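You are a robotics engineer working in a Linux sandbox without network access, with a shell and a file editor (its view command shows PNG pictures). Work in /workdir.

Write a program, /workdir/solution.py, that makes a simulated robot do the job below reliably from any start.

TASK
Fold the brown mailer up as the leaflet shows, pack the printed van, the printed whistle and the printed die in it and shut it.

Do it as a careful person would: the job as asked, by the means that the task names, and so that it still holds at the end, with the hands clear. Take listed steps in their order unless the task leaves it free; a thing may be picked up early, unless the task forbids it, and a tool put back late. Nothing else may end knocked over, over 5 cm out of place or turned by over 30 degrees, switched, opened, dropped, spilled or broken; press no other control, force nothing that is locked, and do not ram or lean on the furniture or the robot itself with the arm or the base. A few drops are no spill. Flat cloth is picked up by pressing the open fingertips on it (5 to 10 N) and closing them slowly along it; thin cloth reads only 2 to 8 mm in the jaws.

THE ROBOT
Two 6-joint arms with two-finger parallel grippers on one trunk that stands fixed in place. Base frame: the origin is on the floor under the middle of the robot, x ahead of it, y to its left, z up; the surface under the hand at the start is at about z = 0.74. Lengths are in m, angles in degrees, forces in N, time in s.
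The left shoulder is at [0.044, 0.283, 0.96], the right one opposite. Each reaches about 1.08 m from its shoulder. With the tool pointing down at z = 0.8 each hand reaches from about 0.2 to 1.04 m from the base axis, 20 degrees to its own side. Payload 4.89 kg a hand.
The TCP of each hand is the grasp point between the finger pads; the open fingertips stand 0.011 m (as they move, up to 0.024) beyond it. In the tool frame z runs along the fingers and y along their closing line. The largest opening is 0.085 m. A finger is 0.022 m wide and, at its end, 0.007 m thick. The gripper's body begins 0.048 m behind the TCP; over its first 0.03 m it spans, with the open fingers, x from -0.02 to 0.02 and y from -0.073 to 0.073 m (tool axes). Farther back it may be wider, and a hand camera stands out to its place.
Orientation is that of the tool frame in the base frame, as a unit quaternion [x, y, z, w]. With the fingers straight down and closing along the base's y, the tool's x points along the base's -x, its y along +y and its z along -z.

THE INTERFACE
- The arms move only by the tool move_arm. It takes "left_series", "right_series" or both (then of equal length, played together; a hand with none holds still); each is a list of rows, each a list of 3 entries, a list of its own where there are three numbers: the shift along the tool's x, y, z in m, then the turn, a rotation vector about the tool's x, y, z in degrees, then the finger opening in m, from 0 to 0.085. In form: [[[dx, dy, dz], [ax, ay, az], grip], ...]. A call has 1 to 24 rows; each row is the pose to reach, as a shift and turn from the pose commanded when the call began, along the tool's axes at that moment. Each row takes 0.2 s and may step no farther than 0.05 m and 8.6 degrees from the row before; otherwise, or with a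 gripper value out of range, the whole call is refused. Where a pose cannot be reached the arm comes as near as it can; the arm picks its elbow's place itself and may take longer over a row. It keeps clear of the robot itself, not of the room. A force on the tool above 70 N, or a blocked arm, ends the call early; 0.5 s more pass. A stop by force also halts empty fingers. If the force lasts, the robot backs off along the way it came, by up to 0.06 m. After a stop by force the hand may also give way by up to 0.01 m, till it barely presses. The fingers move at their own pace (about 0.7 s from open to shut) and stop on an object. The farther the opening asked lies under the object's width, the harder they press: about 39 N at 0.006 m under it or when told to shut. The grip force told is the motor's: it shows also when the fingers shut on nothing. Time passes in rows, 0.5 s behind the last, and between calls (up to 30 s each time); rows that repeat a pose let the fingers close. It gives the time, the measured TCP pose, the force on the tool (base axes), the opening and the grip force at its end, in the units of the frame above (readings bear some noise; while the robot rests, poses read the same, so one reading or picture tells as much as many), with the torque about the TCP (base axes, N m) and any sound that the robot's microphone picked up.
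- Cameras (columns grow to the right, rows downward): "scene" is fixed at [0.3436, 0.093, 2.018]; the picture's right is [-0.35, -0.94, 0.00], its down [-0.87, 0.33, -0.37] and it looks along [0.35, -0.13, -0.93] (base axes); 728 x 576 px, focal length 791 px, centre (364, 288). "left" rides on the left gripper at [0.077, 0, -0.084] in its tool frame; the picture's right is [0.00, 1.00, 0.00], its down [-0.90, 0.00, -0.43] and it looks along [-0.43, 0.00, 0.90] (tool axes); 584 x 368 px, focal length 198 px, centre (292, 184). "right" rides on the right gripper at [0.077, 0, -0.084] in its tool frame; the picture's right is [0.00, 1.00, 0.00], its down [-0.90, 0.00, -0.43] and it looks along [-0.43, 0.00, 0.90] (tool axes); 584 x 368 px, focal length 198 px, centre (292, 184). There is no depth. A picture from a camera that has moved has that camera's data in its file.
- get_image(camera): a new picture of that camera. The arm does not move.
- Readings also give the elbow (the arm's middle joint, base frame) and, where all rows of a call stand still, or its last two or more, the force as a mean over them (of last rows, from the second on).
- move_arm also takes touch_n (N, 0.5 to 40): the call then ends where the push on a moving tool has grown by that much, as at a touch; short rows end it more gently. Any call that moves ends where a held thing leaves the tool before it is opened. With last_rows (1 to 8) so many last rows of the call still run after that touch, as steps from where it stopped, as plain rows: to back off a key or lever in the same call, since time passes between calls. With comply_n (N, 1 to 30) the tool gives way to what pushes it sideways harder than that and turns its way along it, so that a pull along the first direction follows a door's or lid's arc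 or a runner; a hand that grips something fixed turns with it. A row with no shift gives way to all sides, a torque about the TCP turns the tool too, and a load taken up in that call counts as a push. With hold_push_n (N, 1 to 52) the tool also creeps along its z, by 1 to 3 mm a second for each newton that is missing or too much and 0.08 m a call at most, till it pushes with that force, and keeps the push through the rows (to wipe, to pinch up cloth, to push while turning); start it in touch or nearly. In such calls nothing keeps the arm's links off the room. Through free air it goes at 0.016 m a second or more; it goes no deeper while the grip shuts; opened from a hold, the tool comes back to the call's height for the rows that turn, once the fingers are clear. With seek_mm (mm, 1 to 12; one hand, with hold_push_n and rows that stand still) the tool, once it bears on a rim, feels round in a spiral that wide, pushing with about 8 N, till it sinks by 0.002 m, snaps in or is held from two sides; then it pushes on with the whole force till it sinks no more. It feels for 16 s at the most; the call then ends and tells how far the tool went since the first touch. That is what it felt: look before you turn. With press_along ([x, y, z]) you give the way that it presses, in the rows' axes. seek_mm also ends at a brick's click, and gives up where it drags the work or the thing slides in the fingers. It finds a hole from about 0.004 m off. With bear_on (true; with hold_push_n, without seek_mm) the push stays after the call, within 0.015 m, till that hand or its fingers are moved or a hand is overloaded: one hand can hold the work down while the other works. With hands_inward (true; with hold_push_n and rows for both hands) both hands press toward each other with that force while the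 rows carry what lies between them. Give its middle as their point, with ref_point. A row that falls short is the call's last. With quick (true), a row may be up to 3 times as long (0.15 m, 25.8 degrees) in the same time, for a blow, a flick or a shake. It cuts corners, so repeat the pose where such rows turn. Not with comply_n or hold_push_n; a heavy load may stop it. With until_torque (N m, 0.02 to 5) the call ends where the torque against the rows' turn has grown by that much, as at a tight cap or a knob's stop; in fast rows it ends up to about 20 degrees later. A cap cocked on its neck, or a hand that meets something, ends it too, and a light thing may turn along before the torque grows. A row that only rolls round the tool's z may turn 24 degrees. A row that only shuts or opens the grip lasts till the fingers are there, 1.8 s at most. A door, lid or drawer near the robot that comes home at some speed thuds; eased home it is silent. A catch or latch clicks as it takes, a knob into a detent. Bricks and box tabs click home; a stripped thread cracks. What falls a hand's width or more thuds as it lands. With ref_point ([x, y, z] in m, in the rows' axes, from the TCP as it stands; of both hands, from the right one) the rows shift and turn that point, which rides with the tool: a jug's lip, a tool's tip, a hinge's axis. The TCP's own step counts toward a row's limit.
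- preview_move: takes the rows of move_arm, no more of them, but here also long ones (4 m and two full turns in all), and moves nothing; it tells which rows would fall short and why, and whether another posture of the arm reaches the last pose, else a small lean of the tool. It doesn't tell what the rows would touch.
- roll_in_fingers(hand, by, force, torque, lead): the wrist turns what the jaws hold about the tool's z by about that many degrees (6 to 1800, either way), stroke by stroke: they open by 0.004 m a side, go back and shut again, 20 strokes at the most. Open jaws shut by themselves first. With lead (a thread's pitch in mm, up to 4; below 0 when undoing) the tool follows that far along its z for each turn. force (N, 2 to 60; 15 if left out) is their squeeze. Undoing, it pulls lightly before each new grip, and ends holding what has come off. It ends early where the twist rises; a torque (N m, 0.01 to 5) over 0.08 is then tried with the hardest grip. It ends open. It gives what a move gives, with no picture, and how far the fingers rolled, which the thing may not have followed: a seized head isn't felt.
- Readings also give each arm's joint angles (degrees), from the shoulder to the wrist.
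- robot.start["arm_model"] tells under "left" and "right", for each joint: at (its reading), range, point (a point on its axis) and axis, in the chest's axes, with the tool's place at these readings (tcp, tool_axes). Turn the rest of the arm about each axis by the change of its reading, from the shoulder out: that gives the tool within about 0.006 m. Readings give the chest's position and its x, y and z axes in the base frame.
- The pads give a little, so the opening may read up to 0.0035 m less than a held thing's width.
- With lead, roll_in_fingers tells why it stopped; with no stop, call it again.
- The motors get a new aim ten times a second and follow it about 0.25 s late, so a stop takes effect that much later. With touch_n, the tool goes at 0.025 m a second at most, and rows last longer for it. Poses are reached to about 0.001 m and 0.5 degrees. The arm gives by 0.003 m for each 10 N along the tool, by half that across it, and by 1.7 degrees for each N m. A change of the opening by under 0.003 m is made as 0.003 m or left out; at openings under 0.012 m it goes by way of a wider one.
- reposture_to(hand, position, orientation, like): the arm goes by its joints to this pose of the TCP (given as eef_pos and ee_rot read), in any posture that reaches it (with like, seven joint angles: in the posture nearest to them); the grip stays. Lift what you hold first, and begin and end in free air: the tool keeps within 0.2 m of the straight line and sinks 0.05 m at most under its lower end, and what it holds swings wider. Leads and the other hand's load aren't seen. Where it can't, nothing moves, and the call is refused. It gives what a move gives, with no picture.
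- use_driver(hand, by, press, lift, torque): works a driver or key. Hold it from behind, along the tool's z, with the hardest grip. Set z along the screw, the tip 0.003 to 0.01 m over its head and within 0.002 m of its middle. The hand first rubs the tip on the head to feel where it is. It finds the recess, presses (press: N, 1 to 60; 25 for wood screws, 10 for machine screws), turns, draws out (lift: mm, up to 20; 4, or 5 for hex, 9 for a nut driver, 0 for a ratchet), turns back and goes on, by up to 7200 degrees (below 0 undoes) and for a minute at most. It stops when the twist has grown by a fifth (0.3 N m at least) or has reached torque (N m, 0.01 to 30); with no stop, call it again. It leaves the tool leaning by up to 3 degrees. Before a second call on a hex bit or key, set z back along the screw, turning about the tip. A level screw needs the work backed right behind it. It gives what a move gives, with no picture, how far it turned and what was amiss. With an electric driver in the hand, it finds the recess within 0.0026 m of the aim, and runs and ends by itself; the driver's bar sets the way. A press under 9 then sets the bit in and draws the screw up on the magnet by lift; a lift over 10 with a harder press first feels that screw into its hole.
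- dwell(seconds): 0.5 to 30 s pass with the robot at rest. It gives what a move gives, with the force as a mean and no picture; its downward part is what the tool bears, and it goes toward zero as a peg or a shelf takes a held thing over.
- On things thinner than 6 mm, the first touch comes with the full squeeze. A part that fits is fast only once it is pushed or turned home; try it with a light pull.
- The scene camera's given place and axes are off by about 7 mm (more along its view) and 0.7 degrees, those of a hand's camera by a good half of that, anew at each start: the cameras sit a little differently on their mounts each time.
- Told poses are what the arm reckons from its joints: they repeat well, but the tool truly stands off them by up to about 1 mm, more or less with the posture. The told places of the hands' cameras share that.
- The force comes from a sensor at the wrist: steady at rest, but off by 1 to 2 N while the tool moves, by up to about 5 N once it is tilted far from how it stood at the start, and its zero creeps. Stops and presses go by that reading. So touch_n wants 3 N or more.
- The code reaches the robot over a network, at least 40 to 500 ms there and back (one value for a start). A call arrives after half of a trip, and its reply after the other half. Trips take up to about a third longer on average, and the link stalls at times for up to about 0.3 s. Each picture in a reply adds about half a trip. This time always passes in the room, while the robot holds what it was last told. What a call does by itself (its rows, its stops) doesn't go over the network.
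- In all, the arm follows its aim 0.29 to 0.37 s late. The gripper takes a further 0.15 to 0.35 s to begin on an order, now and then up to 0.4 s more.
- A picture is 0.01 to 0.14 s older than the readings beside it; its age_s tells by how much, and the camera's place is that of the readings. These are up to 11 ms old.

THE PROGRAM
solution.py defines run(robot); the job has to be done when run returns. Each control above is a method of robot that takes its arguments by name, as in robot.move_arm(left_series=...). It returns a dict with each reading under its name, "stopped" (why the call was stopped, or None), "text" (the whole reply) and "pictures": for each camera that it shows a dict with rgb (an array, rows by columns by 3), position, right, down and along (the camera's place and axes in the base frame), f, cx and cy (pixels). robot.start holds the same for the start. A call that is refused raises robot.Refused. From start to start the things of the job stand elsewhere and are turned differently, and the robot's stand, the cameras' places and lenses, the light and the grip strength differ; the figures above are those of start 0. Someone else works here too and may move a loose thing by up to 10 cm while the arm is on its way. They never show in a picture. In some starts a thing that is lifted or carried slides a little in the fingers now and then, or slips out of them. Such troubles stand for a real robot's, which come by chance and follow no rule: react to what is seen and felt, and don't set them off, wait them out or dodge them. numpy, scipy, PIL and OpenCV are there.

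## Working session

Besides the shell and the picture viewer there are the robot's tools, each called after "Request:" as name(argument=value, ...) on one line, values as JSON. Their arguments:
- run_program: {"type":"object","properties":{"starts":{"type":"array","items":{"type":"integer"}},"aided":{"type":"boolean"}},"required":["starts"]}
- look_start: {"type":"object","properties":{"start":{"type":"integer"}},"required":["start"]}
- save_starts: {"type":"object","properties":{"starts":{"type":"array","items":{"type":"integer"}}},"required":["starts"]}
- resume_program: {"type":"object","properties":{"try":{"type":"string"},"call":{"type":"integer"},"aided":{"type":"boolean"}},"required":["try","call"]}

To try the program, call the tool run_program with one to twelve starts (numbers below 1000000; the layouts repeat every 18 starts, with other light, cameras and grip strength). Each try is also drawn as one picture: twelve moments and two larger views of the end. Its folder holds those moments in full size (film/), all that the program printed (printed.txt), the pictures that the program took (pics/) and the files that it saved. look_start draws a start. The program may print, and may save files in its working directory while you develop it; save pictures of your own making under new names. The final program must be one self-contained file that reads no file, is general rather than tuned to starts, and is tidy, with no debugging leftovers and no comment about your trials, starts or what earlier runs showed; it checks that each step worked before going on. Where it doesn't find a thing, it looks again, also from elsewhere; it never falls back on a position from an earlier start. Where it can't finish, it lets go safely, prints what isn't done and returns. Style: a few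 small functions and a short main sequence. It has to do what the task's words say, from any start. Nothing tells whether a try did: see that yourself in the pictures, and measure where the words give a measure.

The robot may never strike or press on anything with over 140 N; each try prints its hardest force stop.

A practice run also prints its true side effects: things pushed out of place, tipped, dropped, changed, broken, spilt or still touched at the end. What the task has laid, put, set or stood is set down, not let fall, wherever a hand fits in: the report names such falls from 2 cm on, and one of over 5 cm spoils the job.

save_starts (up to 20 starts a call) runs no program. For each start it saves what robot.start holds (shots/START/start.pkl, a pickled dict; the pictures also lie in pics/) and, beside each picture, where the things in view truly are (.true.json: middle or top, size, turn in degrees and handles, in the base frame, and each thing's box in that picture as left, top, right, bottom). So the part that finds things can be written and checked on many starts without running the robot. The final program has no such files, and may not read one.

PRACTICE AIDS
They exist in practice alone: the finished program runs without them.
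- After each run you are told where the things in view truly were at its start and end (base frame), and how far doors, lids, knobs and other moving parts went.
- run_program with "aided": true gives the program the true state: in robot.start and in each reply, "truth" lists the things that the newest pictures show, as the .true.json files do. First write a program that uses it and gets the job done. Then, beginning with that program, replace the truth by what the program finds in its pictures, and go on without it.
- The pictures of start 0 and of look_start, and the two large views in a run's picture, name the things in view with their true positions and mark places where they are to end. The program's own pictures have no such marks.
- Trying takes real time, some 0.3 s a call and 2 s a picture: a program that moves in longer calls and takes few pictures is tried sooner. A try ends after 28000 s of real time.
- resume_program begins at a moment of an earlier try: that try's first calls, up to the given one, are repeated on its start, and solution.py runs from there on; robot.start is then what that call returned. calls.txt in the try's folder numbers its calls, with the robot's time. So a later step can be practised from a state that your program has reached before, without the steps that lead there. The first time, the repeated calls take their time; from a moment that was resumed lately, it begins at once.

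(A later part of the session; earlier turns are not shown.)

```bash
cd /workdir; cat solution.py
```

```text
"""Folds the brown mailer up, packs the van, the whistle and the die in it and shuts it.

Lengths are in mm and angles in degrees, in the table frame: x to the robot's right, y ahead, z up from the table.
A way (waypoint) is [tip x, y, z, lean toward x, lean toward y, spin about the fingers, finger gap]. A side is 1 for
right and -1 for left. Card springs back, so each flap is folded far enough past square to come to rest upright.
"""
import re
from collections import namedtuple
from contextlib import suppress
from functools import partial

import cv2
import numpy as np
from numpy.lib.stride_tricks import sliding_window_view
from scipy.ndimage import map_coordinates
from scipy.optimize import least_squares
from scipy.spatial.transform import Rotation

X, Y, Z = np.eye(3)
HANDS = {1: "right", -1: "left"}
TO_BASE = np.column_stack([-Y, X, Z])
TABLE = np.array([0, 0, 0.74])


class Failed(Exception):
    """A step did not work."""


# ---------------------------------------------------------------- geometry

def sin(angle):
    return np.sin(np.radians(angle))


def cos(angle):
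    return np.cos(np.radians(angle))


def wrap(angle, period=360):
    return (angle + period / 2) % period - period / 2


def rot(vector):
    return Rotation.from_rotvec(np.array(vector, float), degrees=True).as_matrix()


def rotvec(R):
    return Rotation.from_matrix(R).as_rotvec(degrees=True)


def tool_axes(lean, spin):
    """With no lean and no spin the fingers point down and close along x, and the camera is on the robot's side."""
    return rot([-lean[1], lean[0], 0]) @ rot(spin * Z) @ np.column_stack([-Y, -X, -Z])


def finger_length(gap):
    """How far the fingertips stand beyond the TCP."""
    return 57.15 * np.sqrt(1 - (gap / 114.3 - 0.106) ** 2) - 32.6


def tool_pose(way):
    R = tool_axes(way[3:5], way[5])
    return way[:3] - finger_length(way[6]) * R[:, 2], R


def shifted(way, shift):
    return way + np.r_[shift, 0, 0, 0, 0]


def within_reach(side, way):
    """The way, leaning back toward the robot as far as the arm's reach demands."""
    wrist_x = side * (way[0] + 275 * sin(way[3]))
    room = 965 - (430 - wrist_x) ** 2 / 1700 - 0.19 * way[2] - way[1]
    return np.r_[way[:4], min(way[4], np.degrees(np.arcsin(np.clip(room / 275, -0.6, 1)))), way[5:]]


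def above_table(side, way):
    """The way, raised so that its height is that of the fingertips' lowest corner."""
    way = within_reach(side, way)
    R = tool_axes(way[3:5], way[5])
    return shifted(way, (11 * abs(R[2, 0]) + (way[6] / 2 + 4) * abs(R[2, 1])) * Z)


class Place:
    """A frame that lies on the table. With side -1 it is mirrored, so that one move serves either hand."""

    def __init__(self, x=0, y=0, turn=0, side=1):
        self.origin, self.turn, self.side = np.array([x, y, 0.0]), turn, side
        self.R = rot(turn * Z) @ np.diag([side, 1, 1])

    def point(self, local):
        return self.origin + np.asarray(local, float) @ self.R.T

    def local(self, point):
        return (point - self.origin) @ self.R

    def seen_from(self, side):
        return Place(*self.origin[:2], self.turn, side)

    def way(self, tip, lean=(0, 0), spin=0, gap=0):
        return np.r_[self.point(tip), self.R[:2, :2] @ lean, self.side * spin + self.turn, gap]


# ---------------------------------------------------------------- the robot

class Arms:
    """Moves the hands through ways, and keeps what is known of the cameras' errors."""

    def __init__(self, robot):
        self.robot, self.reply, self.clicks = robot, robot.start, 0
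        self.aim = {side: self.measured(side, min(self.gap(side), 85)) for side in HANDS}
        self.errors = {camera: np.zeros(6) for camera in ("scene", "left", "right")}

    def listen(self, reply):
        self.clicks += len(re.findall("heard:.*click", reply["text"]))
        return reply

    def read(self, side, name):
        return np.array(self.reply[f"{HANDS[side]}_{name}"])

    def force(self, side):
        return self.read(side, "wrist_force") @ TO_BASE

    def gap(self, side):
        return 1000 * self.read(side, "grip_width")

    def holds(self, side):
        return self.read(side, "gripper_force") > 3

    def measured(self, side, gap):
        R = TO_BASE.T @ Rotation.from_quat(self.read(side, "ee_rot")).as_matrix()
        tip = 1000 * (self.read(side, "eef_pos") - TABLE) @ TO_BASE + finger_length(gap) * R[:, 2]
        slant = np.hypot(*R[:2, 2]) + 1e-9
        lean = -R[:2, 2] / slant * np.degrees(np.arctan2(slant, -R[2, 2]))
        joints = self.read(side, "joint angles")
        about = side * (joints[0] - joints[-1])
        return np.r_[tip, lean, about + wrap(-rotvec(tool_axes(lean, 0).T @ R)[2] - about), gap]

    def path(self, side, ways, step):
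        """The ways, with more between them so that no row is too long."""
        path, last = [], self.aim[side]
        for way in (within_reach(side, way) for way in ways):
            change = way - last
            angle = np.linalg.norm(change[3:5]) + abs(change[5])
            count = int(max((np.linalg.norm(change[:3]) + 0.45 * angle) / step, angle / 7, abs(change[6]) / 20)) + 1
            path += [last + change * (k + 1) / count for k in range(count)]
            last = way
        return path

    def rows(self, side, path):
        p0, R0 = tool_pose(self.aim[side])
        return [[((p - p0) @ R0 / 1000).tolist(), rotvec(R0.T @ R).tolist(), float(np.clip(way[6], 0, 85)) / 1000]
                for way, (p, R) in zip(path, map(tool_pose, path))]

    def move(self, ways, step=35, rest=0, carrying=False, **options):
        """Moves hands together, each through its ways. True if a touch, or losing the load, ended the move."""
        paths = {side: self.path(side, ways[side], step) for side in ways}
        count = max(map(len, paths.values())) + rest
        paths = {side: (path + path[-1:] * count)[:count] for side, path in paths.items()}
        for first in range(0, count, 24):
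            parts = {side: path[first:first + 24] for side, path in paths.items()}
            series = {f"{HANDS[side]}_series": self.rows(side, part) for side, part in parts.items()}
            try:
                self.reply = self.listen(self.robot.move_arm(**series, **options))
            except self.robot.Refused as refusal:
                raise Failed(f"a move was refused: {refusal}") from refusal
            stopped, short = self.reply["stopped"], "short by" in self.reply["text"]
            for side, part in parts.items():
                self.aim[side] = self.measured(side, part[-1][6]) if stopped or short else part[-1]
            if stopped:
                self.keep_pressing(HANDS.keys() - parts.keys())
            if stopped and "left the tool" in stopped and not carrying:
                done = first + int(re.search(r"row (\d+)", stopped).group(1))
                return self.move({side: path[max(0, done - 2):] for side, path in paths.items()}, step, **options)
            if stopped and ("left the tool" in stopped or "touch_n" in options):
                return True
            if stopped or short:
                raise Failed(stopped or "a pose is out of reach")
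        return False

    def keep_pressing(self, sides):
        """A stop slackens the idle hand as well; this takes it back to its aim."""
        for side in sides:
            aim, self.aim[side] = self.aim[side], self.measured(side, self.aim[side][6])
            if np.linalg.norm(aim[:3] - self.aim[side][:3]) > 2:
                self.go(side, aim, step=4, rest=1)

    def go(self, side, *ways, **options):
        return self.move({side: ways}, **options)

    def shift(self, side, shift, **options):
        return self.go(side, shifted(self.aim[side], shift), **options)

    def touch(self, side, depth):
        if not self.shift(side, -depth * Z, touch_n=4):
            raise Failed(f"the {HANDS[side]} hand found nothing under it")

    def press(self, side, direction, force, zero, reach=20):
        """Goes on along a direction, in small steps, till the hand presses with that force. False if it never does."""
        start = self.aim[side]
        for _ in range(20):
            missing = force + (self.force(side) - zero) @ direction
            if abs(missing) < 1.5 or (self.aim[side] - start)[:3] @ direction > reach:
                break
            self.shift(side, 0.33 * missing * direction, rest=2)
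        return missing < 3

    def hold(self, side, force):
        """Bears down on what lies under the fingertips, till the hand is moved again."""
        zero = self.force(side)
        self.touch(side, 25)
        if not self.press(side, -Z, force, zero):
            raise Failed(f"the {HANDS[side]} hand got no hold")

    def withdraw(self):
        """Lets go and draws both hands straight back from whatever they were doing."""
        for side in HANDS:
            with suppress(Failed):
                way = self.measured(side, min(self.gap(side) + 10, 85))
                self.go(side, way, way, shifted(way, -max(90, 170 - way[2]) * tool_pose(way)[1][:, 2]), step=15)

    def views(self, *cameras):
        return [View(camera, self.listen(self.robot.get_image(camera=camera))["pictures"][camera], self.errors[camera])
                for camera in cameras]


def attempt(arms, name, step, *arguments):
    """Whether the step ran through without trouble; after trouble the hands are drawn back."""
    try:
        step(arms, *arguments)
        return True
    except Failed as trouble:
        print(f"Trouble in {name}: {trouble}")
        arms.withdraw()
        return False


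# ---------------------------------------------------------------- the mailer's shape

def symmetric(half):
    return np.array(half + [(-x, y) for x, y in half[::-1]])


def pair(name, parent, x, outline):
    return {(name, side): ((parent, side) if parent in ("outer", "top") else parent, side * x * X, -side * Y,
                           np.array(outline) * (side, 1)) for side in HANDS}


# Each panel of the flat blank, from the middle of its floor with the lid toward +y:
# the panel that it hangs on, a point on that crease, the crease's axis, and its outline.
PANELS = {
    "floor": (None, 0 * X, X, symmetric([(83.3, -51.5), (83.3, 51.5)])),
    "front": ("floor", -51.5 * Y, -X, symmetric([(80, -108.5), (80, -51.5)])),
    "back": ("floor", 51.5 * Y, X, symmetric([(80, 51.5), (80, 109.5)])),
    "lid": ("back", 109.5 * Y, X, symmetric([(72, 109.5), (72, 209)])),
    "tuck": ("lid", 209 * Y, X, symmetric([(67, 209), (67, 245), (61.5, 255.5), (50, 260.5)])),
    **pair("front ear", "front", 80, [(80, -54.5), (127, -55.5), (127, -91), (101, -105), (80, -107)]),
    **pair("back ear", "back", 80, [(80, 54.5), (127, 55.5), (127, 92), (101, 106), (80, 108)]),
    **pair("outer", "floor", 83.3, [(83.3, -53), (141.3, -53), (141.3, 53), (83.3, 53)]),
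    **pair("top", "outer", 141.3, [(141.3, -51), (148.1, -51), (148.1, 51), (141.3, 51)]),
    **pair("inner", "top", 148.1, [(148.1, -49), (204.5, -46), (204.5, 46), (148.1, 49)]),
    **pair("wing", "lid", 72, [(72, 111.5), (85, 116), (100, 128), (120, 153), (120, 186), (72, 202)]),
}


def panel_corners(folds):
    """The corners of both faces of each panel, for the given angles of the creases."""
    frames, corners = {None: (np.eye(3), 1.5 * Z)}, []
    for name, (parent, point, axis, outline) in PANELS.items():
        (R0, t0), R = frames[parent], rot(axis * folds.get(name, 0))
        R, t = frames[name] = R0 @ R, t0 + R0 @ (point - R @ point)
        corners.append(np.array([(x, y, z) for z in (-1.5, 1.5) for x, y in outline]) @ R.T + t)
    return corners


# ---------------------------------------------------------------- seeing

CELL = 4
MAP = np.stack(np.broadcast_arrays(np.arange(-560, 640, CELL), np.arange(280, 1360, CELL)[:, None], 0), -1)
CAMERA_SPREAD = {camera: share * np.array([5, 5, 9, 0.6, 0.6, 0.6])
                 for camera, share in (("scene", 1), ("left", 0.6), ("right", 0.6))}
# An item's strongest colour channel, by how much that leads, its size, and how far from its middle it is thickest.
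Item = namedtuple("Item", "channel lead length width height bulge")
ITEMS = {
    "van": Item(2, 0.15, 53, 23, 20, 0),
    "whistle": Item(0, 0.7, 59, 22, 17, 12),
    "die": Item(1, 0.12, 20, 20, 20, 0),
}


class View:
    """One picture. Its error is how the camera truly sits on its mount: a shift and a turn in the camera's axes."""

    def __init__(self, camera, picture, error):
        self.camera, self.error, self.f = camera, error, picture["f"]
        self.eye = 1000 * (np.array(picture["position"]) - TABLE) @ TO_BASE
        self.axes = TO_BASE.T @ np.column_stack([picture[axis] for axis in ("right", "down", "along")])
        self.centre = np.array([picture["cx"], picture["cy"]]) - 0.5
        self.logs = np.log(cv2.GaussianBlur(np.float32(picture["rgb"]), (0, 0), 0.7) + 8)
        self.brown = self.logs @ np.float32([2, -1, -1])

    def pixels(self, points):
        seen = ((points - self.eye) @ self.axes - self.error[:3]) @ rot(self.error[3:])
        return self.centre + self.f * seen[..., :2] / np.maximum(seen[..., 2:], 20)

    def points(self, pixels, height):
        eye = self.eye + self.axes @ self.error[:3]
        rays = np.c_[(pixels - self.centre) / self.f, np.ones(len(pixels))] @ (self.axes @ rot(self.error[3:])).T
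        return eye + rays * (height - eye[2]) / np.minimum(rays[:, 2:], -0.01)


def sample(image, pixels):
    return map_coordinates(image, [pixels[..., 1], pixels[..., 0]], order=1, cval=np.nan)


def cells(points):
    return np.int32(np.round((points - MAP[0, 0])[..., :2] / CELL))


def covered(panels):
    """The cells of the table's map that lie under the given panels."""
    mask = np.zeros(MAP.shape[:2], np.uint8)
    for corners in panels:
        cv2.fillConvexPoly(mask, cv2.convexHull(cells(corners)), 1)
    return mask


def table_edge(view):
    """How far ahead the table begins: where the dark floor gives way to it."""
    ahead = np.arange(450.0, 760)
    strip = np.stack(np.broadcast_arrays(MAP[0, 60:220, 0], ahead[:, None], 0), -1)
    light = sample(view.logs[..., 1], view.pixels(strip))
    rise = np.clip(np.nan_to_num(light[6:] - light[:-6]), -1, 1).mean(1)
    if rise.max() < 0.1:
        raise Failed("the table's edge is not to be seen")
    return ahead[3 + np.convolve(rise, np.ones(5), "same").argmax()]


def search_mailer(view, folds, turns):
    """The rough place of the mailer: where its shape is brownest against a rim round it."""
    brown = sample(view.brown, view.pixels(MAP))
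    brown = np.float32(np.clip(np.nan_to_num(brown - np.nanmedian(brown[80:200, 80:250])), -0.1, 0.6))
    found, panels = [], panel_corners(folds)
    for turn in turns:
        trial = Place(*MAP[100, 140, :2], turn)
        shape = covered(view.points(view.pixels(trial.point(corners)), 0) for corners in panels)[20:181, 60:221]
        rim = cv2.dilate(shape, np.ones((11, 11))) - shape
        kernel = np.float32(shape / shape.sum() - rim / rim.sum())
< truncated lines 349-734 >
...ll(arms, box):
    """The left hand holds the floor down; the right one raises the lid, then the back wall, and folds that over."""
    def behind(angle, lean, spin):
        return wall_way(box, 1, 30, angle, lean, spin)

    arms.move({-1: [box.way((-100, -60, 110), (-20, -40)), *[box.way((15, -28, z), (-20, -52)) for z in (60, 20)]],
               1: [box.way((60, 200, 80), spin=90)]})
    arms.hold(-1, 22)
    raise_lid(arms, box)
    arc = press_edge(arms, 1, box.R @ Y, 59, 10)
    arms.go(1, *[arc(a, min(a / 25, 2), max(0, a - 45) / 3) for a in (2, 4, 7, *range(10, 91, 4))], rest=1)
    arms.go(1, *[behind(a, (np.interp(a, [90, 120], [0, 10]), 0), 170) for a in np.linspace(100, 180, 18)], rest=2)
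    arms.go(1, *[behind(a, (10, np.interp(a, [70, 110, 150], [30, 20, 0])), 165) for a in np.linspace(180, 70, 18)],
            box.way((100, 140, 60), (25, 20), 150), box.way((220, 100, 150), (10, 0), 120))
    let_go(arms, -1, box.way((-60, -60, 120), (-20, -10)))


def fold_front_wall(arms, box):
    """The right hand comes up under the front wall, which overhangs the table, and folds it over."""
    def behind(angle):
        return wall_way(box, -1, 25, angle, (20, np.interp(angle, [90, 160], [-45, -30])))

    arms.move({-1: [box.way(tip, (-26, -8)) for tip in ((-60, 0, 120), (0, 20, 70), (0, 20, 15))],
               1: [box.way((30, -150, z), (20, -45)) for z in (60, -20)]})
    arms.hold(-1, 20)
    arms.go(1, *map(behind, np.linspace(-15, 177, 37)), rest=2)
    arms.go(1, *map(behind, np.linspace(177, 65, 18)), box.way((100, -120, 100), (10, -20)))
    let_go(arms, -1, box.way((0, 0, 70), (-26, -8)), box.way((-100, -20, 130), (-10, -10)))


def hold_floor(arms, box, spot=(-10, -7), spin=-45, force=18):
    """The hand across from box.side stands on the mailer's floor."""
    arms.go(-box.side, *[box.way((*spot, z), (-14, 0), spin) for z in (130, 15)])
    arms.hold(-box.side, force)


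def leave_floor(arms, box):
    let_go(arms, -box.side, shifted(arms.aim[-box.side], 105 * Z), box.way((-150, -60, 170), (-10, -10)))


def ear_way(box, end, angle):
    """The shut fingers low behind an ear that stands at the angle to its wall."""
    along, normal = np.array([cos(angle), -end * sin(angle), 0]), np.array([sin(angle), end * cos(angle), 0])
    poses = {1: [(40, 15, 90), (40, 10, 90), (35, 0, 90), (25, -12, 70), (20, -25, 30), (12, -28, 0)],
             -1: [(10, -20, 0), (15, -20, 0), (22, -15, 0), (25, -5, 0), (20, 5, 0), (10, 12, 0)]}[end]
    *lean, spin = (np.interp(angle, [-60, 0, 45, 90, 130, 175], values) for values in zip(*poses))
    point = (80, end * 53, 15) + along * np.interp(angle, [20, 60], [39, 34])
    return box.way(pushing(point, normal, lean, spin), lean, spin)


def fold_ear(arms, box, end):
    """Sweeps the front (end -1) or back (end 1) ear inward."""
    side, first, spin = box.side, ear_way(box, end, -60), 45 + 45 * end
    hold_floor(arms, box, (-20, -5), -60, 15)
    arms.go(side, box.way((175, end * 70, 80), (30, 0), spin), shifted(first, box.R @ (22, end * 30, 30)), first,
            step=25)
    arms.go(side, *[ear_way(box, end, a) for a in np.linspace(-50, 172, 24)], rest=2)
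    arms.go(side, *[ear_way(box, end, a) for a in np.linspace(172, 60, 12)],
            box.way((140, end * 20, 50), (30, 0), spin), box.way((180, -40, 150), (10, -10)))
    leave_floor(arms, box)


def square_walls(arms, box):
    """Folding the ears pushes the walls outward; this stands them up again."""
    hold_floor(arms, box)
    angles = (50, 60, 70, 80, 90, 94, 94, 94, 70, 50)
    back = [box.way((190, 120, 110), (20, 15)), box.way((60, 125, 50), (15, 28))]
    front = box.way((150, -100, 110), (15, -10))
    arms.go(box.side, *back, *[wall_way(box, 1, 45, a, (15, 28)) for a in angles], *back[::-1])
    arms.go(box.side, front, *[wall_way(box, -1, 45, a, (15, -20)) for a in angles], front)
    leave_floor(arms, box)


def raise_side_flap(arms, box):
    """Lifts the side flap by its edge, then pushes it up from behind till the outer wall stands."""
    def behind(angle):
        radius = np.interp(angle, [10, 35, 100], [119, 110, 104])
        tip = 92.3 + radius * cos(angle), -10, max(6, radius * sin(angle) - 14)
        return box.way(tip, (np.interp(angle, [10, 60], [15, 25]), 0), 90)

    side = box.side
    hold_floor(arms, box)
    feel_table(arms, side, box.way((220, -22, 0), spin=90))
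    arc = press_edge(arms, side, box.R @ X, 60, 8)
    arms.go(side, *[arc(a, a / 30) for a in (2, 5, *range(10, 51, 5))], rest=1)
    arms.go(side, arc(40), arc(30, -4), arc(20, -10), box.way((220, -10, 12), (15, 0), 90))
    arms.go(side, *map(behind, range(10, 111, 5)), rest=1)
    arms.go(side, *map(behind, range(100, 49, -10)), box.way((185, -10, 75), (25, 0), 90),
            box.way((190, -40, 150), (15, -10)))
    leave_floor(arms, box)


def on_inner_wall(box, angle):
    """The shut fingers on the inner wall, folded down by the angle. At the end they rise to ease its tab in."""
    along, normal = -X * cos(angle) - Z * sin(angle), Z * cos(angle) - X * sin(angle)
    point = (76.8, -12, 61.5) + along * np.interp(angle, [20, 55, 65, 90], [42, 47, 47, 38])
    return box.way(pushing(point, normal, (-20, 0), -90), (-20, 0), -90)


def astride_top(box, x, z, gap):
    """The leaning fingers astride the side wall's top, with the upper fingertip at x, z."""
    return box.way((x + gap / 2 * cos(50), -6, z - gap / 2 * sin(50)), (50, 0), 0, gap)


def seat_tab(arms, box, force, zero):
    """One hand works the inner wall up against the ears; the other then presses the wall's top down."""
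    side, outward = box.side, box.R @ X
    arms.go(side, astride_top(box, 70, 58, 25), step=4, rest=1)
    arms.press(-side, outward, force, zero[-side], 30)
    arms.shift(-side, 6 * Z, step=3, rest=2)
    arms.press(-side, outward, force, zero[-side])
    arms.shift(-side, -6 * Z, step=3, rest=1)
    arms.press(-side, outward, 8, zero[-side])
    arms.press(side, -Z, 26, zero[side])


def fold_side(arms, box):
    """One hand stands the side wall up and folds its top; the other then sweeps the inner wall in till it clicks."""
    side, clicks = box.side, arms.clicks
    hold_floor(arms, box)
    arms.go(side, box.way((200, -10, 110), (30, 0)), astride_top(box, 165, 62, 32), rest=2)
    zero = {side: arms.force(side)}
    over = (128, 62, 32), (100, 73, 32), (78, 75, 32), (67, 66, 32), (70, 58, 27), (72, 55, 22)
    arms.go(side, *[astride_top(box, *spot) for spot in over], step=15, rest=1)
    let_go(arms, -side, shifted(arms.aim[-side], 85 * Z), on_inner_wall(box, -10))
    zero[-side] = arms.force(-side)
    arms.go(-side, *[on_inner_wall(box, a) for a in range(0, 91, 5)], rest=1)
    for force in (13, 14, 16, 18, 18):
        seat_tab(arms, box, force, zero)
        if arms.clicks > clicks:
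            break
    arms.press(-side, box.R @ X, 2, zero[-side])  # With less friction on the ears, the tab sinks all the way.
    arms.press(side, -Z, 30, zero[side])
    arms.go(side, astride_top(box, 72, 55, 25), step=4)
    arms.go(-side, *[on_inner_wall(box, a) for a in range(80, -31, -20)], box.way((-150, -60, 170), (-10, -10)))
    arms.go(side, astride_top(box, 70, 72, 40), astride_top(box, 110, 90, 32), box.way((170, -30, 130), (20, -10)))


# ---------------------------------------------------------------- the lid

def wing_way(box, angle):
    """The shut fingers behind a wing that stands at the angle to the upright lid."""
    along, normal = np.array([cos(angle), -sin(angle), 0]), np.array([sin(angle), cos(angle), 0])
    leans = [(45, 10), (45, 8), (48, 0), (48, -15), (40, -30), (28, -40)]
    lean = [np.interp(angle, [-30, 0, 45, 90, 130, 180], values) for values in zip(*leans)]
    return box.way(pushing((72, 54, 118) + 36 * along, normal, lean, 0), lean)


def fold_wing(arms, box):
    """One hand holds the lid from above while the other folds the wing."""
    def over_lid(y, z, gap):
        return box.way((0, y, z), spin=-90, gap=gap)

    side, first = box.side, wing_way(box, -30)
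    arms.go(-side, box.way((-100, 0, 235), spin=-45, gap=60), over_lid(66, 235, 60), over_lid(66, 190, 60),
            over_lid(54, 190, 40), over_lid(54, 146, 30), step=25)
    arms.go(-side, over_lid(54, 146, 0), rest=4)
    arms.go(side, box.way((170, 40, 130), (35, 0)), shifted(first, box.R @ (40, 5, 0)), first)
    arms.go(side, *[wing_way(box, a) for a in np.linspace(-20, 177, 21)], rest=2)
    arms.go(side, *[wing_way(box, a) for a in np.linspace(177, 65, 12)], box.way((170, -40, 150), (20, -10)))
    arms.go(-side, over_lid(54, 146, 30), over_lid(54, 235, 30), box.way((-170, -30, 235), (-10, -10)))


def lid_corner(lid):
    """Where the tuck flap joins the lid, when that is folded by the angle."""
    return np.array([0, 51.5 - 99.6 * sin(lid), 59.5 + 99.6 * cos(lid)])


def tuck_point(lid, tuck, distance):
    return lid_corner(lid) + distance * np.array([0, -sin(lid + tuck), cos(lid + tuck)])


def outer_face(lid, tuck, distance):
    return tuck_point(lid, tuck, distance) + 1.5 * np.array([0, cos(lid + tuck), sin(lid + tuck)])


def hold_wall(arms, box):
    """The left hand stands on the left wall, with its fingers apart so that the mailer cannot turn."""
    arms.go(-1, *[box.way((-86, 0, z), (-22, 0), -90, 62) for z in (130, 75)])
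    arms.hold(-1, 20)


def fold_tuck(arms, box):
    """The right hand pinches the tuck flap and bends it forward."""
    def on_tuck(lid, tuck, distance=12, gap=0):
        return box.way(tuck_point(lid, tuck, distance), (0, -lid - tuck), 90, gap)

    hold_wall(arms, box)
    arms.go(1, box.way((100, 0, 235), spin=45, gap=50), box.way((0, 54, 235), spin=90, gap=50), on_tuck(0, 0, 30, 50),
            on_tuck(0, 0, gap=20), step=25)
    arms.go(1, on_tuck(0, 0), rest=4)
    if arms.force(-1)[2] < 10:
        raise Failed("the left hand has lost its hold")
    arms.go(1, *[on_tuck(-0.3 * a, a) for a in range(10, 121, 10)], rest=2)
    arms.go(1, *[on_tuck(5 - 0.3 * a, a) for a in range(110, 59, -10)], on_tuck(-13, 60, gap=30),
            on_tuck(-13, 60, 75, 30), box.way((170, -30, 235), (10, -10), 30))
    let_go(arms, -1)


def shut_lid(arms, box):
    """Brings the lid down, bending the tuck flap in between two fingertips, and presses it home with one of them."""
    def behind_lid(lid):
        return box.way(lid_corner(lid) + (0, -20, 4), (0, 25), 90, 50)

    def on_lid(lid, lean, gap):
        return box.way(outer_face(lid, 0, -28) + gap / 2 * np.array([0, -cos(lean), sin(lean)]), (0, lean), 90, gap)

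    def over_corner(lid, tuck, distance=28):
        _, y, z = outer_face(lid, 0, -28) - outer_face(lid, tuck, distance)
        return on_lid(lid, -np.degrees(np.arctan2(z, y)), np.hypot(y, z))

    hold_wall(arms, box)
    arms.go(1, box.way((120, -20, 240), (0, -10), 60, 50), box.way((0, 20, 240), (0, -20), 90, 50),
            box.way((0, 68, 205), (0, 15), 90, 50), *map(behind_lid, (-17, 0, 15)), over_corner(35, 68), rest=2)
    arms.go(1, over_corner(45, 80), over_corner(50, 105), over_corner(53, 125), step=15, rest=3)
    arms.go(1, over_corner(60, 125), over_corner(66, 123), over_corner(72, 118, 24), step=15, rest=2)
    arms.go(1, on_lid(73, -15, 42), on_lid(76, -5, 55), on_lid(93, -5, 55), step=5, rest=3)
    arms.go(1, on_lid(55, -5, 55), box.way((150, -60, 170), (10, -10)))
    let_go(arms, -1)

# ---------------------------------------------------------------- the job

def each_side(name, angle):
    return {(name, side): angle for side in HANDS}


def side_wall(side):
    return {("outer", side): 90, ("top", side): 90, ("inner", side): 90, "front": 88, "back": 88}


# Each step of the leaflet: its name, what does it, on which side, and the angles at which it leaves the creases.
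# The first of these creases is the one that tells whether the step worked.
FOLDING = [
    ("raising the back wall", fold_back_wall, 1, {"back": 85, "lid": -4, "tuck": 5, **each_side("back ear", -35)}),
    ("raising the front wall", fold_front_wall, 1, {"front": 84, **each_side("front ear", -35)}),
    ("folding the right back ear", partial(fold_ear, end=1), 1, {("back ear", 1): 90, "back": 80}),
    ("folding the right front ear", partial(fold_ear, end=-1), 1, {("front ear", 1): 90, "front": 76}),
    ("folding the left back ear", partial(fold_ear, end=1), -1, {("back ear", -1): 90, "back": 70}),
    ("folding the left front ear", partial(fold_ear, end=-1), -1, {("front ear", -1): 90}),
    ("squaring the walls", square_walls, 1, {"front": 85, "back": 83, "lid": -8}),
    ("raising the right wall", raise_side_flap, 1, {("outer", 1): 44, ("inner", 1): 20}),
    ("rolling the right wall over", fold_side, 1, side_wall(1)),
    ("raising the left wall", raise_side_flap, -1, {("outer", -1): 44, ("inner", -1): 20}),
    ("rolling the left wall over", fold_side, -1, side_wall(-1)),
]
SHUTTING = [
    ("folding the right wing", fold_wing, 1, {("wing", 1): 92, "lid": 0}),
    ("folding the left wing", fold_wing, -1, {("wing", -1): 92, "lid": 0}),
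    ("folding the tuck flap", fold_tuck, 1, {"tuck": 60, "lid": -7}),
    ("shutting the lid", shut_lid, 1, {"lid": 90, "tuck": 89}),
]


def work_through(arms, box, folds, steps):
    """Does each step, and again until the pictures show its crease as it should be and any tab has clicked."""
    for name, step, side, result in steps:
        before, folds, clicks, crease = folds, {**folds, **result}, arms.clicks, next(iter(result))
        halfway = {key: (before.get(key, 0) + angle) / 2 for key, angle in folds.items()}
        for repeats in range(4):
            trusted = attempt(arms, name, step, box.seen_from(side)) or repeats > 0
            box, seen, _ = inspect(arms, box, [folds, halfway, before])
            latched = step is not fold_side or arms.clicks > clicks
            if trusted and latched and abs(seen.get(crease, 0) - folds[crease]) < 20:
                break
        else:
            raise Failed(f"{name} did not work")
    return box, folds


def pack(arms, box, folds):
    """Puts the items in one by one, until the pictures show them all inside."""
    for _ in range(9):
        box, _, views = inspect(arms, box, [folds])
        name = next((name for name in ITEMS if not lies_inside(views, box, name)), None)
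        if name is None:
            return box
        found = look_for(arms, name, box, views)
        attempt(arms, f"packing the {name}", put, name, found, partial(route_into, arms, box, name))
    raise Failed(f"the {name} could not be packed")


def run(robot):
    arms = Arms(robot)
    to_do = ["folding the mailer up", "packing it", "shutting it"]
    try:
        box, folds = work_through(arms, bring_to_edge(arms), {}, FOLDING)
        to_do.pop(0)
        box = pack(arms, box, folds)
        to_do.pop(0)
        work_through(arms, box, folds, SHUTTING)
    except Failed as trouble:
        arms.withdraw()
        print(f"Not done: {', '.join(to_do)} ({trouble}).")
```

```bash
cd /workdir; sed -n 345,740p solution.py
```

```text
        trial = Place(*MAP[100, 140, :2], turn)
        shape = covered(view.points(view.pixels(trial.point(corners)), 0) for corners in panels)[20:181, 60:221]
        rim = cv2.dilate(shape, np.ones((11, 11))) - shape
        kernel = np.float32(shape / shape.sum() - rim / rim.sum())
        _, score, _, (column, row) = cv2.minMaxLoc(cv2.filter2D(brown, -1, kernel, borderType=cv2.BORDER_CONSTANT))
        found.append((score, *MAP[row, column, :2], turn))
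    return Place(*max(found)[1:])


def silhouette(view, panels):
    """Spots along the outline that the panels show in a view: weights on the corners, pixels and outward normals."""
    cover, spots, first = np.zeros(view.brown.shape, np.float32), [], 0
    corners = np.vstack(panels)
    pixels = view.pixels(corners)
    for panel in panels:
        hull = first + cv2.convexHull(np.float32(pixels[first:first + len(panel)]), returnPoints=False)[:, 0]
        cv2.fillConvexPoly(cover, np.int32(pixels[hull] * 8), 1, shift=3)
        for a, b in zip(hull, np.roll(hull, -1)):
            edge, count = pixels[b] - pixels[a], int(np.linalg.norm(corners[b] - corners[a]) / 6)
            for share in (np.arange(count) + 0.5) / max(count, 1):
                weights = np.zeros(len(corners))
                weights[[a, b]] = 1 - share, share
                spots.append((weights, np.array([edge[1], -edge[0]]) / (np.linalg.norm(edge) + 1e-9)))
        first += len(panel)
    weights, normals = map(np.array, zip(*spots))
    pixels = view.pixels(weights @ corners)
    free = np.flatnonzero(sample(cover, pixels + 3 * normals) + sample(cover, pixels + 5 * normals) == 0)
    apart = free[np.unique(pixels[free] // 5, axis=0, return_index=True)[1]]
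    return weights[apart], pixels[apart], normals[apart]


def card_edges(view, pixels, normals, search):
    """How far out along each normal the brown of the card ends; nan where no such edge shows."""
    steps = np.arange(-search - 2, search + 2.1, 0.5)
    profiles = sample(view.brown, pixels[:, None] + steps[:, None] * normals[:, None])
    drop = np.nan_to_num(sliding_window_view(profiles, 9, axis=1) @ np.array([1, 2, 2, 1, 0, -1, -2, -2, -1]) / 6)
    best = np.clip(drop.argmax(1), 1, drop.shape[1] - 2)
    before, peak, after = (drop[np.arange(len(drop)), best + k] for k in (-1, 0, 1))
    offset = steps[best + 4] + 0.25 * (after - before) / np.maximum(2 * peak - before - after, 1e-6)
    return np.where((peak > 0.12) & (peak >= np.maximum(before, after)), offset, np.nan)


def fit_mailer(views, box, folds, loose=(), calibrate=False):
    """Fits the mailer's place, its loose creases and, if asked, the cameras' errors to the outlines in the views.

    Returns the place, the creases' angles and, for each spot of the outline, whether it was found where the fit has it.
    """
    errors = {view.camera: view.error for view in views} if calibrate else {}
    known = np.r_[box.origin[:2], box.turn, [folds[name] for name in loose]]
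    prior = np.r_[known, np.zeros(6 * len(errors))]
    spread = np.concatenate([[100] * 3, [15] * len(loose)] + [CAMERA_SPREAD[camera] for camera in errors])

    def panels(x):
        for error, value in zip(errors.values(), x[len(known):].reshape(-1, 6)):
            error[:] = value
        return [Place(*x[:3]).point(corners) for corners in panel_corners({**folds, **dict(zip(loose, x[3:]))})]

    def misses(x):
        corners = np.vstack(panels(x))
        return np.concatenate([((view.pixels(weights @ corners) - pixels) * normals).sum(1) - found
                               for view, (weights, pixels, normals), found in zip(views, spots, edges)])

    def costs(x):
        miss = np.nan_to_num(misses(x)) / (search / 4)
        return np.r_[search / 6 * np.sign(miss) * np.sqrt(np.log1p(miss ** 2)), (x - prior) / spread]

    x = np.concatenate([known, *errors.values()])
    for search in (14, 9, 6, 4, 3):
        spots = [silhouette(view, panels(x)) for view in views]
        edges = [card_edges(view, pixels, normals, search) for view, (_, pixels, normals) in zip(views, spots)]
        x = least_squares(costs, x, x_scale=np.minimum(spread, 3), max_nfev=8).x
    hits = np.abs(np.nan_to_num(misses(x), nan=9)) < 2
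    return Place(x[0], x[1], wrap(x[2])), {**folds, **dict(zip(loose, x[3:]))}, hits


def recognise(views, box, states):
    """The mailer's place and creases that fit best, starting from each of the states; the first is the likeliest."""
    def fit(guess, folds, likely):
        place, creases, hits = fit_mailer(views, guess, folds, list(folds))
        return hits.sum() - (~hits).sum() + 12 * likely, hits.mean(), place, creases

    fits = [fit(guess, folds, folds is states[0]) for folds in states
            for guess in (box, search_mailer(views[0], folds, box.turn + np.arange(-45, 46, 5)))]
    *_, place, creases = max(fits, key=lambda entry: entry[0])
    telling = {name: angle for name, angle in states[0].items() if angle != states[-1].get(name)}
    fits.append(fit(place, {**creases, **telling}, True))
    _, match, place, creases = max(fits, key=lambda entry: entry[0])
    return (place, creases) if match > 0.58 else None


def item_blobs(view, name):
    channel, lead, *_ = ITEMS[name]
    mask = np.uint8(view.logs[..., channel] - np.delete(view.logs, channel, 2).max(2) > lead)
    mask = cv2.morphologyEx(mask, cv2.MORPH_CLOSE, np.ones((3, 3)))
    blobs, _ = cv2.findContours(mask, cv2.RETR_EXTERNAL, cv2.CHAIN_APPROX_NONE)
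    return [blob for blob in blobs if cv2.contourArea(blob) > 25]


def lies_inside(views, box, name):
    """Whether a view shows the item between the mailer's walls."""
    spots = [box.local(view.points(blob[:, 0], 15)).mean(0) for view in views for blob in item_blobs(view, name)]
    return any(abs(x) < 70 and abs(y) < 48 for x, y, _ in spots)


def find_item(view, name):
    """The item's place, with y along its length, and the point to grip it by; None if the view does not show it."""
    *_, length, width, height, bulge = ITEMS[name]
    found = []
    for blob in item_blobs(view, name):
        foot, top = (cv2.convexHull(np.float32(view.points(blob[:, 0], z)[:, :2])) for z in (3, height - 3))
        area, footprint = cv2.intersectConvexConvex(foot, top)
        if area > 100:
            (x, y), sides, turn = cv2.minAreaRect(footprint)
            miss = abs(max(sides) - length) / 2 + abs(min(sides) - width)
            if miss < 16 and -450 < x < 560 and 580 < y < 1150:
                turn = wrap(turn + 90 * (sides[0] > sides[1]), 180 if length > width else 90)
                found.append((miss, Place(x, y, turn), blob))
    if not found:
        return None
    _, place, blob = min(found, key=lambda entry: entry[0])
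    filled = cv2.drawContours(np.zeros(view.brown.shape, np.uint8), [blob], 0, 1, -1)
    bulk = cv2.moments(cv2.distanceTransform(filled, cv2.DIST_L2, 5) ** 12)
    thickest = view.points(np.array([[bulk["m10"], bulk["m01"]]]) / bulk["m00"], height / 2)[0]
    return place, place.point(np.clip(place.local(thickest)[1], -bulge, bulge) * Y)


# ---------------------------------------------------------------- looking

STATION_X = 20


def step_back(arms, box):
    """Takes both hands to where their cameras see the mailer and they don't hide it from the scene camera."""
    arms.move({side: [box.seen_from(side).way((190, -90, 170), (10, -10))] for side in HANDS}, rest=1)
    return arms.views("scene", "left", "right")


def find_blank(arms, station):
    """The flat blank's place; the cameras are set right by its outline, seen from two sides."""
    for _ in range(3):
        views = step_back(arms, station)
        box = fit_mailer(views[:1], search_mailer(views[0], {}, range(-180, 180, 5)), {}, calibrate=True)[0]
        box, _, hits = fit_mailer(views, box, {}, calibrate=True)
        if hits.mean() > 0.55:
            return box, views
        station = Place(STATION_X, station.origin[1] - 60)
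    raise Failed("the flat mailer was not found")


def calibrate(arms, box, views):
    """The blank's place, made more exact by two close views from behind."""
    arms.move({side: [box.seen_from(side).way((150, 100, 100), (0, 0), 150)] for side in HANDS}, rest=1)
    box, _, hits = fit_mailer(views + arms.views("left", "right"), box, {}, calibrate=True)
    if hits.mean() < 0.5:
        raise Failed("the cameras disagree about the mailer's place")
    return box


def inspect(arms, box, states):
    """The mailer's place and creases, and the views that show them."""
    for shift in ((0, 0), (0, -40), (0, 40)):
        views = step_back(arms, Place(*(box.origin[:2] + shift), box.turn))
        found = recognise(views, box, states)
        if found:
            return (*found, views)
    raise Failed("the mailer is not to be seen in any shape that it should have")


def look_for(arms, name, station, views):
    """The item's place and grip point, from the views at hand, or else from new ones at several places."""
    for shift in (None, (0, 0), (0, 200), (150, 200), (-150, 200)):
        for view in step_back(arms, Place(*(station.origin[:2] + shift))) if shift else views:
            found = find_item(view, name)
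            if found:
                return found
    raise Failed(f"the {name} was not found")


# ---------------------------------------------------------------- the items

def grip_way(side, item, point, gap, height=0):
    """The fingers either side of the item, as near to the table as their lean allows."""
    return above_table(side, np.r_[point[:2], height + 2.5, -np.clip(point[0] / 4 - 90, 0, 20), -12, item.turn, gap])


def pick(arms, side, name, item, point):
    """Grips the item, looking again on the way down. Returns its middle as seen from the hand, or None."""
    arms.go(side, shifted(arms.aim[side], 70 * Z), grip_way(side, item, point, 52, 230))
    for height in (110, 45, 45, 45):
        arms.go(side, grip_way(side, item, point, 52, height), rest=1)
        found = find_item(arms.views(HANDS[side])[0], name)
        if not found:
            return None
        moved, turn = np.linalg.norm(found[1] - point), item.turn
        item, point = found
        item = Place(*item.origin[:2], turn + wrap(item.turn - turn, 90 if name == "die" else 180))
        if height < 100 and moved < 8:
            break
    arms.go(side, grip_way(side, item, point, 52, 24))
    low = grip_way(side, item, point, 52)
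    arms.go(side, low, touch_n=6)
    if arms.aim[side][2] > low[2] + 5:
        return None
    arms.go(side, grip_way(side, item, point, 33, arms.aim[side][2] - low[2]))
    arms.go(side, np.r_[arms.aim[side][:6], 9], rest=4)
    if arms.gap(side) > 13:
        return -item.local(point)
    arms.go(side, np.r_[arms.aim[side][:6], 33], rest=3)
    return None


def carry(arms, side, ways):
    """Carries what the hand holds through the ways and sets it down where they end, or where the hand is stopped."""
    grip, width = arms.aim[side][6], arms.gap(side)
    with suppress(Failed):
        arms.go(side, shifted(arms.aim[side], 42 * Z), *[np.r_[way[:6], grip] for way in ways], carrying=True, rest=1)
    if arms.holds(side):
        arms.shift(side, -(arms.aim[side][2] + 2) * Z, touch_n=3, carrying=True)
        arms.go(side, np.r_[shifted(arms.aim[side], 0.5 * Z)[:6], width + 9], rest=3)


def put(arms, name, found, route):
    """Takes the item along route(side, offset), where the offset is from the grip to the item's middle."""
    side = 1 if found[1][0] > 0 else -1
    offset = pick(arms, side, name, *found)
    if offset is not None:
        carry(arms, side, route(side, offset))
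    clear = shifted(arms.aim[side], (100 - arms.aim[side][2]) * np.array([*sin(arms.aim[side][3:5]), 1]))
    arms.go(side, clear, shifted(clear, 130 * Z))


def distance_to(mask):
    return CELL * cv2.distanceTransform(np.uint8(mask == 0), cv2.DIST_L2, 5)


def bare_table(view):
    """The cells of the map round which the view shows nothing but table."""
    light = sample(view.logs[..., 1], view.pixels(MAP))
    light = np.nan_to_num(light - np.nanmedian(light[90:180, 60:240]), nan=-9)
    edges = cv2.morphologyEx(light, cv2.MORPH_GRADIENT, np.ones((3, 3))) > 0.3
    return distance_to(edges | (np.abs(light) > 0.7)) > 60


def free_spot(views, room, near, station):
    """The nearest bare spot, on the same side of the table, that is out of the blank's way."""
    x, y = MAP[..., 0], MAP[..., 1] - station.origin[1]
    handy = (-350 < x) & (x < 400) & (x * np.sign(near[0]) > 100) & (y > 20) & (y < 310)
    spots = MAP[handy & (room > 80) & np.any([bare_table(view) for view in views], axis=0)]
    if not len(spots):
        raise Failed("there is no free spot on the table")
    return spots[np.linalg.norm(spots - near, axis=1).argmin()]


def route_to(arms, spot, side, _offset):
    """Low over the table to the spot, with the hand turned as it is."""
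    return [np.r_[spot[:2], height, arms.aim[side][3:]] for height in (50, 20)]


def clear_way(arms, course, views):
    """Puts one item aside that lies in the blank's way. False if none does."""
    room = distance_to(covered(place.point(corners) for place in course[::3] for corners in panel_corners({})))
    for name in ITEMS:
        found = look_for(arms, name, course[-1], views)
        if room[tuple(cells(found[0].origin)[::-1])] < 40 + ITEMS[name].length / 3:
            spot = free_spot(views, room, found[1], course[-1])
            attempt(arms, f"moving the {name} aside", put, name, found, partial(route_to, arms, spot))
            return True
    return False


PACKED = {"van": ((22, 16), -14), "whistle": ((-22, 14), -14), "die": ((8, -27), 0)}


def route_into(arms, box, name, side, offset):
    """Low over the table to the mailer's side, over its wall and down inside."""
    spot, lean = PACKED[name]
    grip = np.r_[spot, 0] - offset
    behind = np.clip(box.local(arms.aim[side][:3])[1], -15, 220)
    outside = [(side * 215, behind, 50), (side * 170, -15, 50), (side * 150, -15, 95), (grip[0], -10, 95)]
    inside = [(grip[0], grip[1] + (z - 24) * sin(lean), z) for z in (70, 24)]
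    return [box.way(tip, (0, -12)) for tip in outside] + [box.way(tip, (0, lean)) for tip in inside]


# ---------------------------------------------------------------- bringing the blank to the table's edge

# Where the right hand may press on the blank, on an ear or an outer wall; the left hand presses opposite.
PRESS_SPOTS = np.array([(side * x, y, 0) for side in HANDS for x, y in ((120, 0), (102, 78), (102, -78))])


def course_to(box, station):
    """The places that the blank passes: to the middle of the table, round, and on to the station."""
    via = station.point(min(85, 1.4 * abs(box.turn)) * Y)[:2]
    stops = np.array([(*box.origin[:2], box.turn), (*via, box.turn), (*via, np.clip(box.turn, -60, 60)),
                      (*station.origin[:2], 0)])
    poses = [np.linspace(a, b, int(np.abs((b - a) / (3, 3, 1.3)).max()) + 2)[1:] for a, b in zip(stops, stops[1:])]
    return [box] + [Place(*pose) for pose in np.vstack(poses)]


def slide(arms, course):
    """Wipes the blank along the course with both hands, as far as they stay side by side and over the table."""
    def stretch(spot):
        spans = [place.R @ spot for place in course]
        return np.argmin([x > 0.5 * abs(y) and place.origin[1] - abs(y) > course[-1].origin[1] - 40
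                          for place, (x, y, _) in zip(course, spans)] + [False])

    def ways(places, *heights):
        spin = -(course[0].turn + course[-1].turn) / 2
        return {side: [above_table(side, place.way(side * spot + height * Z, spin=spin))
                       for place in places for height in heights] for side in HANDS}

    spot = max(PRESS_SPOTS, key=stretch)
    course = course[:stretch(spot)]
    arms.move(ways(course[:1], 110), rest=1)
    box, _, hits = fit_mailer(arms.views("left", "right"), course[0], {})
    if hits.mean() > 0.4 and np.linalg.norm(box.point(spot) - course[0].point(spot)) < 12:
        arms.move(ways(course[:1], 25))
        if not arms.move(ways(course[:1], 6), touch_n=8):
            arms.move(ways(course[:1], 3, 0.5, -2, -2))
            arms.move(ways(course, -2), rest=2)
    arms.move({side: [shifted(arms.aim[side], height * Z) for height in (9, 100)] for side in HANDS})


def bring_to_edge(arms):
    """Lays the blank with its front wall over the table's edge, with the items out of its way."""
    box, views = find_blank(arms, Place(STATION_X, 645))
    station = Place(STATION_X, table_edge(views[0]) + 60)
    for _ in range(16):
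        course = course_to(box, station)
        if not clear_way(arms, course, views):
            if np.abs((box.origin - station.origin) / (12, 5, 1)).max() < 1 and abs(box.turn) < 2:
                return calibrate(arms, box, views)
            attempt(arms, "sliding the mailer", slide, course)
        box, views = find_blank(arms, station)
    raise Failed("the mailer could not be brought to the table's edge")

# ---------------------------------------------------------------- folding

def pushing(point, normal, lean, spin):
    """Where the shut fingertips stand when their foremost edge is on the face through the point."""
    R = tool_axes(lean, spin)
    return point + normal * (1.5 + 11 * abs(normal @ R[:, 0]) + 4.5 * abs(normal @ R[:, 1]))


def wall_way(box, end, x, angle, lean, spin=0):
    """The shut fingers behind the front (end -1) or back (end 1) wall, which stands at the angle."""
    along, normal = end * Y * cos(angle) + Z * sin(angle), end * Y * sin(angle) - Z * cos(angle)
    fingers = tool_axes(lean, spin)[:, 2]
    overhang = max(0, 12 * (normal @ fingers) / max(0.3, abs(along @ fingers)))
    return box.way(pushing((x, end * 51.5, 1.5) + 45 * along, normal, lean, spin) + overhang * normal, lean, spin)


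def feel_table(arms, side, spot):
    """Sets the fingertips just clear of the table."""
    spot = within_reach(side, shifted(spot, 40 * Z))
    arms.go(side, spot, shifted(spot, -28 * Z))
    arms.touch(side, 20)
    arms.go(side, shifted(arms.aim[side], 3 * Z), shifted(arms.aim[side], 0.2 * Z), rest=2)


def press_edge(arms, side, outward, radius, force):
    """Presses the fingers' side on a flap's edge, so that it follows them up.

    Returns the way round the crease at that radius, by angle and by how much nearer to the crease and lower it runs.
    """
    if not arms.press(side, -outward, force, arms.force(side), 28):
        raise Failed("the flap's edge was not felt")
    start = arms.aim[side]
    return lambda angle, nearer=0, lower=0: shifted(
        start, ((radius - nearer) * cos(angle) - radius) * outward + ((radius - nearer) * sin(angle) - lower) * Z)


def let_go(arms, side, *ways):
    arms.go(side, shifted(arms.aim[side], 8 * Z), shifted(arms.aim[side], 22 * Z), *ways)


def raise_lid(arms, box):
    """Lifts the lid by the tuck flap's edge, takes it again from lower down and slides down its back."""
    feel_table(arms, 1, box.way((30, 276, 0), spin=170))
    level = arms.aim[1][2] - 11 * sin(-arms.aim[1][4])
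    arc = press_edge(arms, 1, box.R @ Y, 151, 8)
    arms.go(1, *[arc(a, a / 40) for a in (1, 2, 4, 7, *range(10, 35, 3))], rest=1)
    if arms.force(1) @ box.R @ Y < 3:
        raise Failed("the lid slipped off the fingers")
    arms.go(1, arc(28), arc(21, -3), arc(12, -8), arc(3, -8), arc(3, -2), rest=1)
    arms.go(1, *[arc(a, 1, 16) for a in range(10, 91, 4)],
            *[box.way((30, y, z), spin=170) for y, z in ((70, 125), (45, 105))])
    arms.go(1, *[box.way((30, y, z), spin=170) for y, z in ((90, 45), (126, 15), (126, level))], step=12, rest=2)


def fold_back_wall(arms, box):
    """The left hand holds the floor down; the right one raises the lid, then the back wall, and folds that over."""
    def behind(angle, lean, spin):
        return wall_way(box, 1, 30, angle, lean, spin)

    arms.move({-1: [box.way((-100, -60, 110), (-20, -40)), *[box.way((15, -28, z), (-20, -52)) for z in (60, 20)]],
               1: [box.way((60, 200, 80), spin=90)]})
```

```bash
cd /workdir; for d in runs/069*; do echo "== $d"; ls $d/pics | grep png | sed 's/.png//; s/_scene/S/; s/_left/L/; s/_right/R/' | tr '\n' ' '; echo; done; ls runs/069_start86335; head -5 runs/069_start86335/calls.txt
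```

```text
== runs/069_start108442
000L 000R 000S 002S 003L 004R 006L 007R 018S 019L 020R 022L 023R 032S 033L 034R 038L 039R 081S 082L 083R 097S 098L 099R 116S 117L 118R 132S 133L 134R 150S 151L 152R 167S 168L 169R 181S 182L 183R 205S 206L 207R 258S 259L 260R 281S 282L 283R 330S 331L 332R 334S 335L 336R 339R 341R 352S 353L 354R 357R 359R 367S 368L 369R 372R 374R 383S 384L 385R 388R 390R 401S 402L 403R 406L 408L 418S 419L 420R 428S 429L 430R 438S 439L 440R 454S 455L 456R 473S 474L 475R 
== runs/069_start119496
000L 000R 000S 002S 003L 004R 008R 010R 023S 024L 025R 027L 028R 039S 040L 041R 043L 044R 053S 054L 055R 057L 058R 067S 068L 069R 073L 074R 110S 111L 112R 128S 129L 130R 146S 147L 148R 162S 163L 164R 180S 181L 182R 195S 196L 197R 209S 210L 211R 233S 234L 235R 289S 290L 291R 312S 313L 314R 357S 358L 359R 361S 362L 363R 366R 368R 378S 379L 380R 383R 385R 396S 397L 398R 401L 403L 414S 415L 416R 424S 425L 426R 434S 435L 436R 451S 452L 453R 468S 469L 470R 
== runs/069_start130552
000L 000R 000S 002S 003L 004R 008R 010R 023S 024L 025R 027L 028R 043S 044L 045R 047L 048R 061S 062L 063R 065L 066R 076S 077L 078R 080L 081R 090S 091L 092R 094L 095R 104S 105L 106R 110L 111R 144S 145L 146R 159S 160L 161R 178S 179L 180R 194S 195L 196R 210S 211L 212R 225S 226L 227R 239S 240L 241R 261S 262L 263R 310S 311L 312R 332S 333L 334R 375S 376L 377R 379S 380L 381R 384R 386R 397S 398L 399R 402R 404R 415S 416L 417R 420L 422L 433S 434L 435R 443S 444L 445R 453S 454L 455R 470S 471L 472R 487S 488L 489R 
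== runs/069_start141588
000L 000R 000S 002S 003L 004R 008R 010R 023S 024L 025R 028L 029R 040S 041L 042R 045L 046R 055S 056L 057R 060L 061R 070S 071L 072R 074L 076R 085S 086L 087R 091L 092R 127S 128L 129R 143S 144L 145R 161S 162L 163R 177S 178L 179R 194S 195L 196R 209S 210L 211R 223S 224L 225R 247S 248L 249R 292S 293L 294R 314S 315L 316R 356S 357L 358R 360S 361L 362R 365R 367R 377S 378L 379R 382R 384R 395S 396L 397R 400L 402L 413S 414L 415R 423S 424L 425R 433S 434L 435R 449S 450L 451R 470S 471L 472R 
== runs/069_start86335
000L 000R 000S 002S 003L 004R 007L 008R 025S 026L 027R 030L 031R 044S 045L 046R 049L 050R 061S 062L 063R 065L 066R 075S 076L 077R 079L 080R 089S 090L 091R 095L 096R 131S 132L 133R 148S 149L 150R 166S 167L 168R 181S 182L 183R 198S 199L 200R 213S 214L 215R 227S 228L 229R 252S 253L 254R 296S 297L 298R 319S 320L 321R 362S 363L 364R 366S 367L 368R 371R 373R 383S 384L 385R 388R 390R 401S 402L 403R 406L 408L 419S 420L 421R 429S 430L 431R 439S 440L 441R 455S 456L 457R 473S 474L 475R 
== runs/069_start97389
000L 000R 000S 002S 003L 004R 008R 010R 024S 025L 026R 030L 032L 047S 048L 049R 052L 053R 068S 069L 070R 073L 074R 086S 087L 088R 090L 091R 100S 101L 102R 104L 105R 113S 114L 115R 119L 120R 156S 157L 158R 173S 174L 175R 190S 191L 192R 206S 207L 208R 221S 222L 223R 236S 237L 238R 250S 251L 252R 272S 273L 274R 327S 328L 329R 351S 352L 353R 394S 395L 396R 398S 399L 400R 403R 405R 413S 414L 415R 418R 420R 431S 432L 433R 436R 438R 449S 450L 451R 454L 456L 467S 468L 469R 477S 478L 479R 487S 488L 489R 503S 504L 505R 521S 522L 523R 
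calls.txt
film
film.png
pics
printed.txt
solution.py
1 2.3 s move_arm
2 2.8 s get_image
3 3.4 s get_image
4 4.1 s get_image
5 9.7 s move_arm
```

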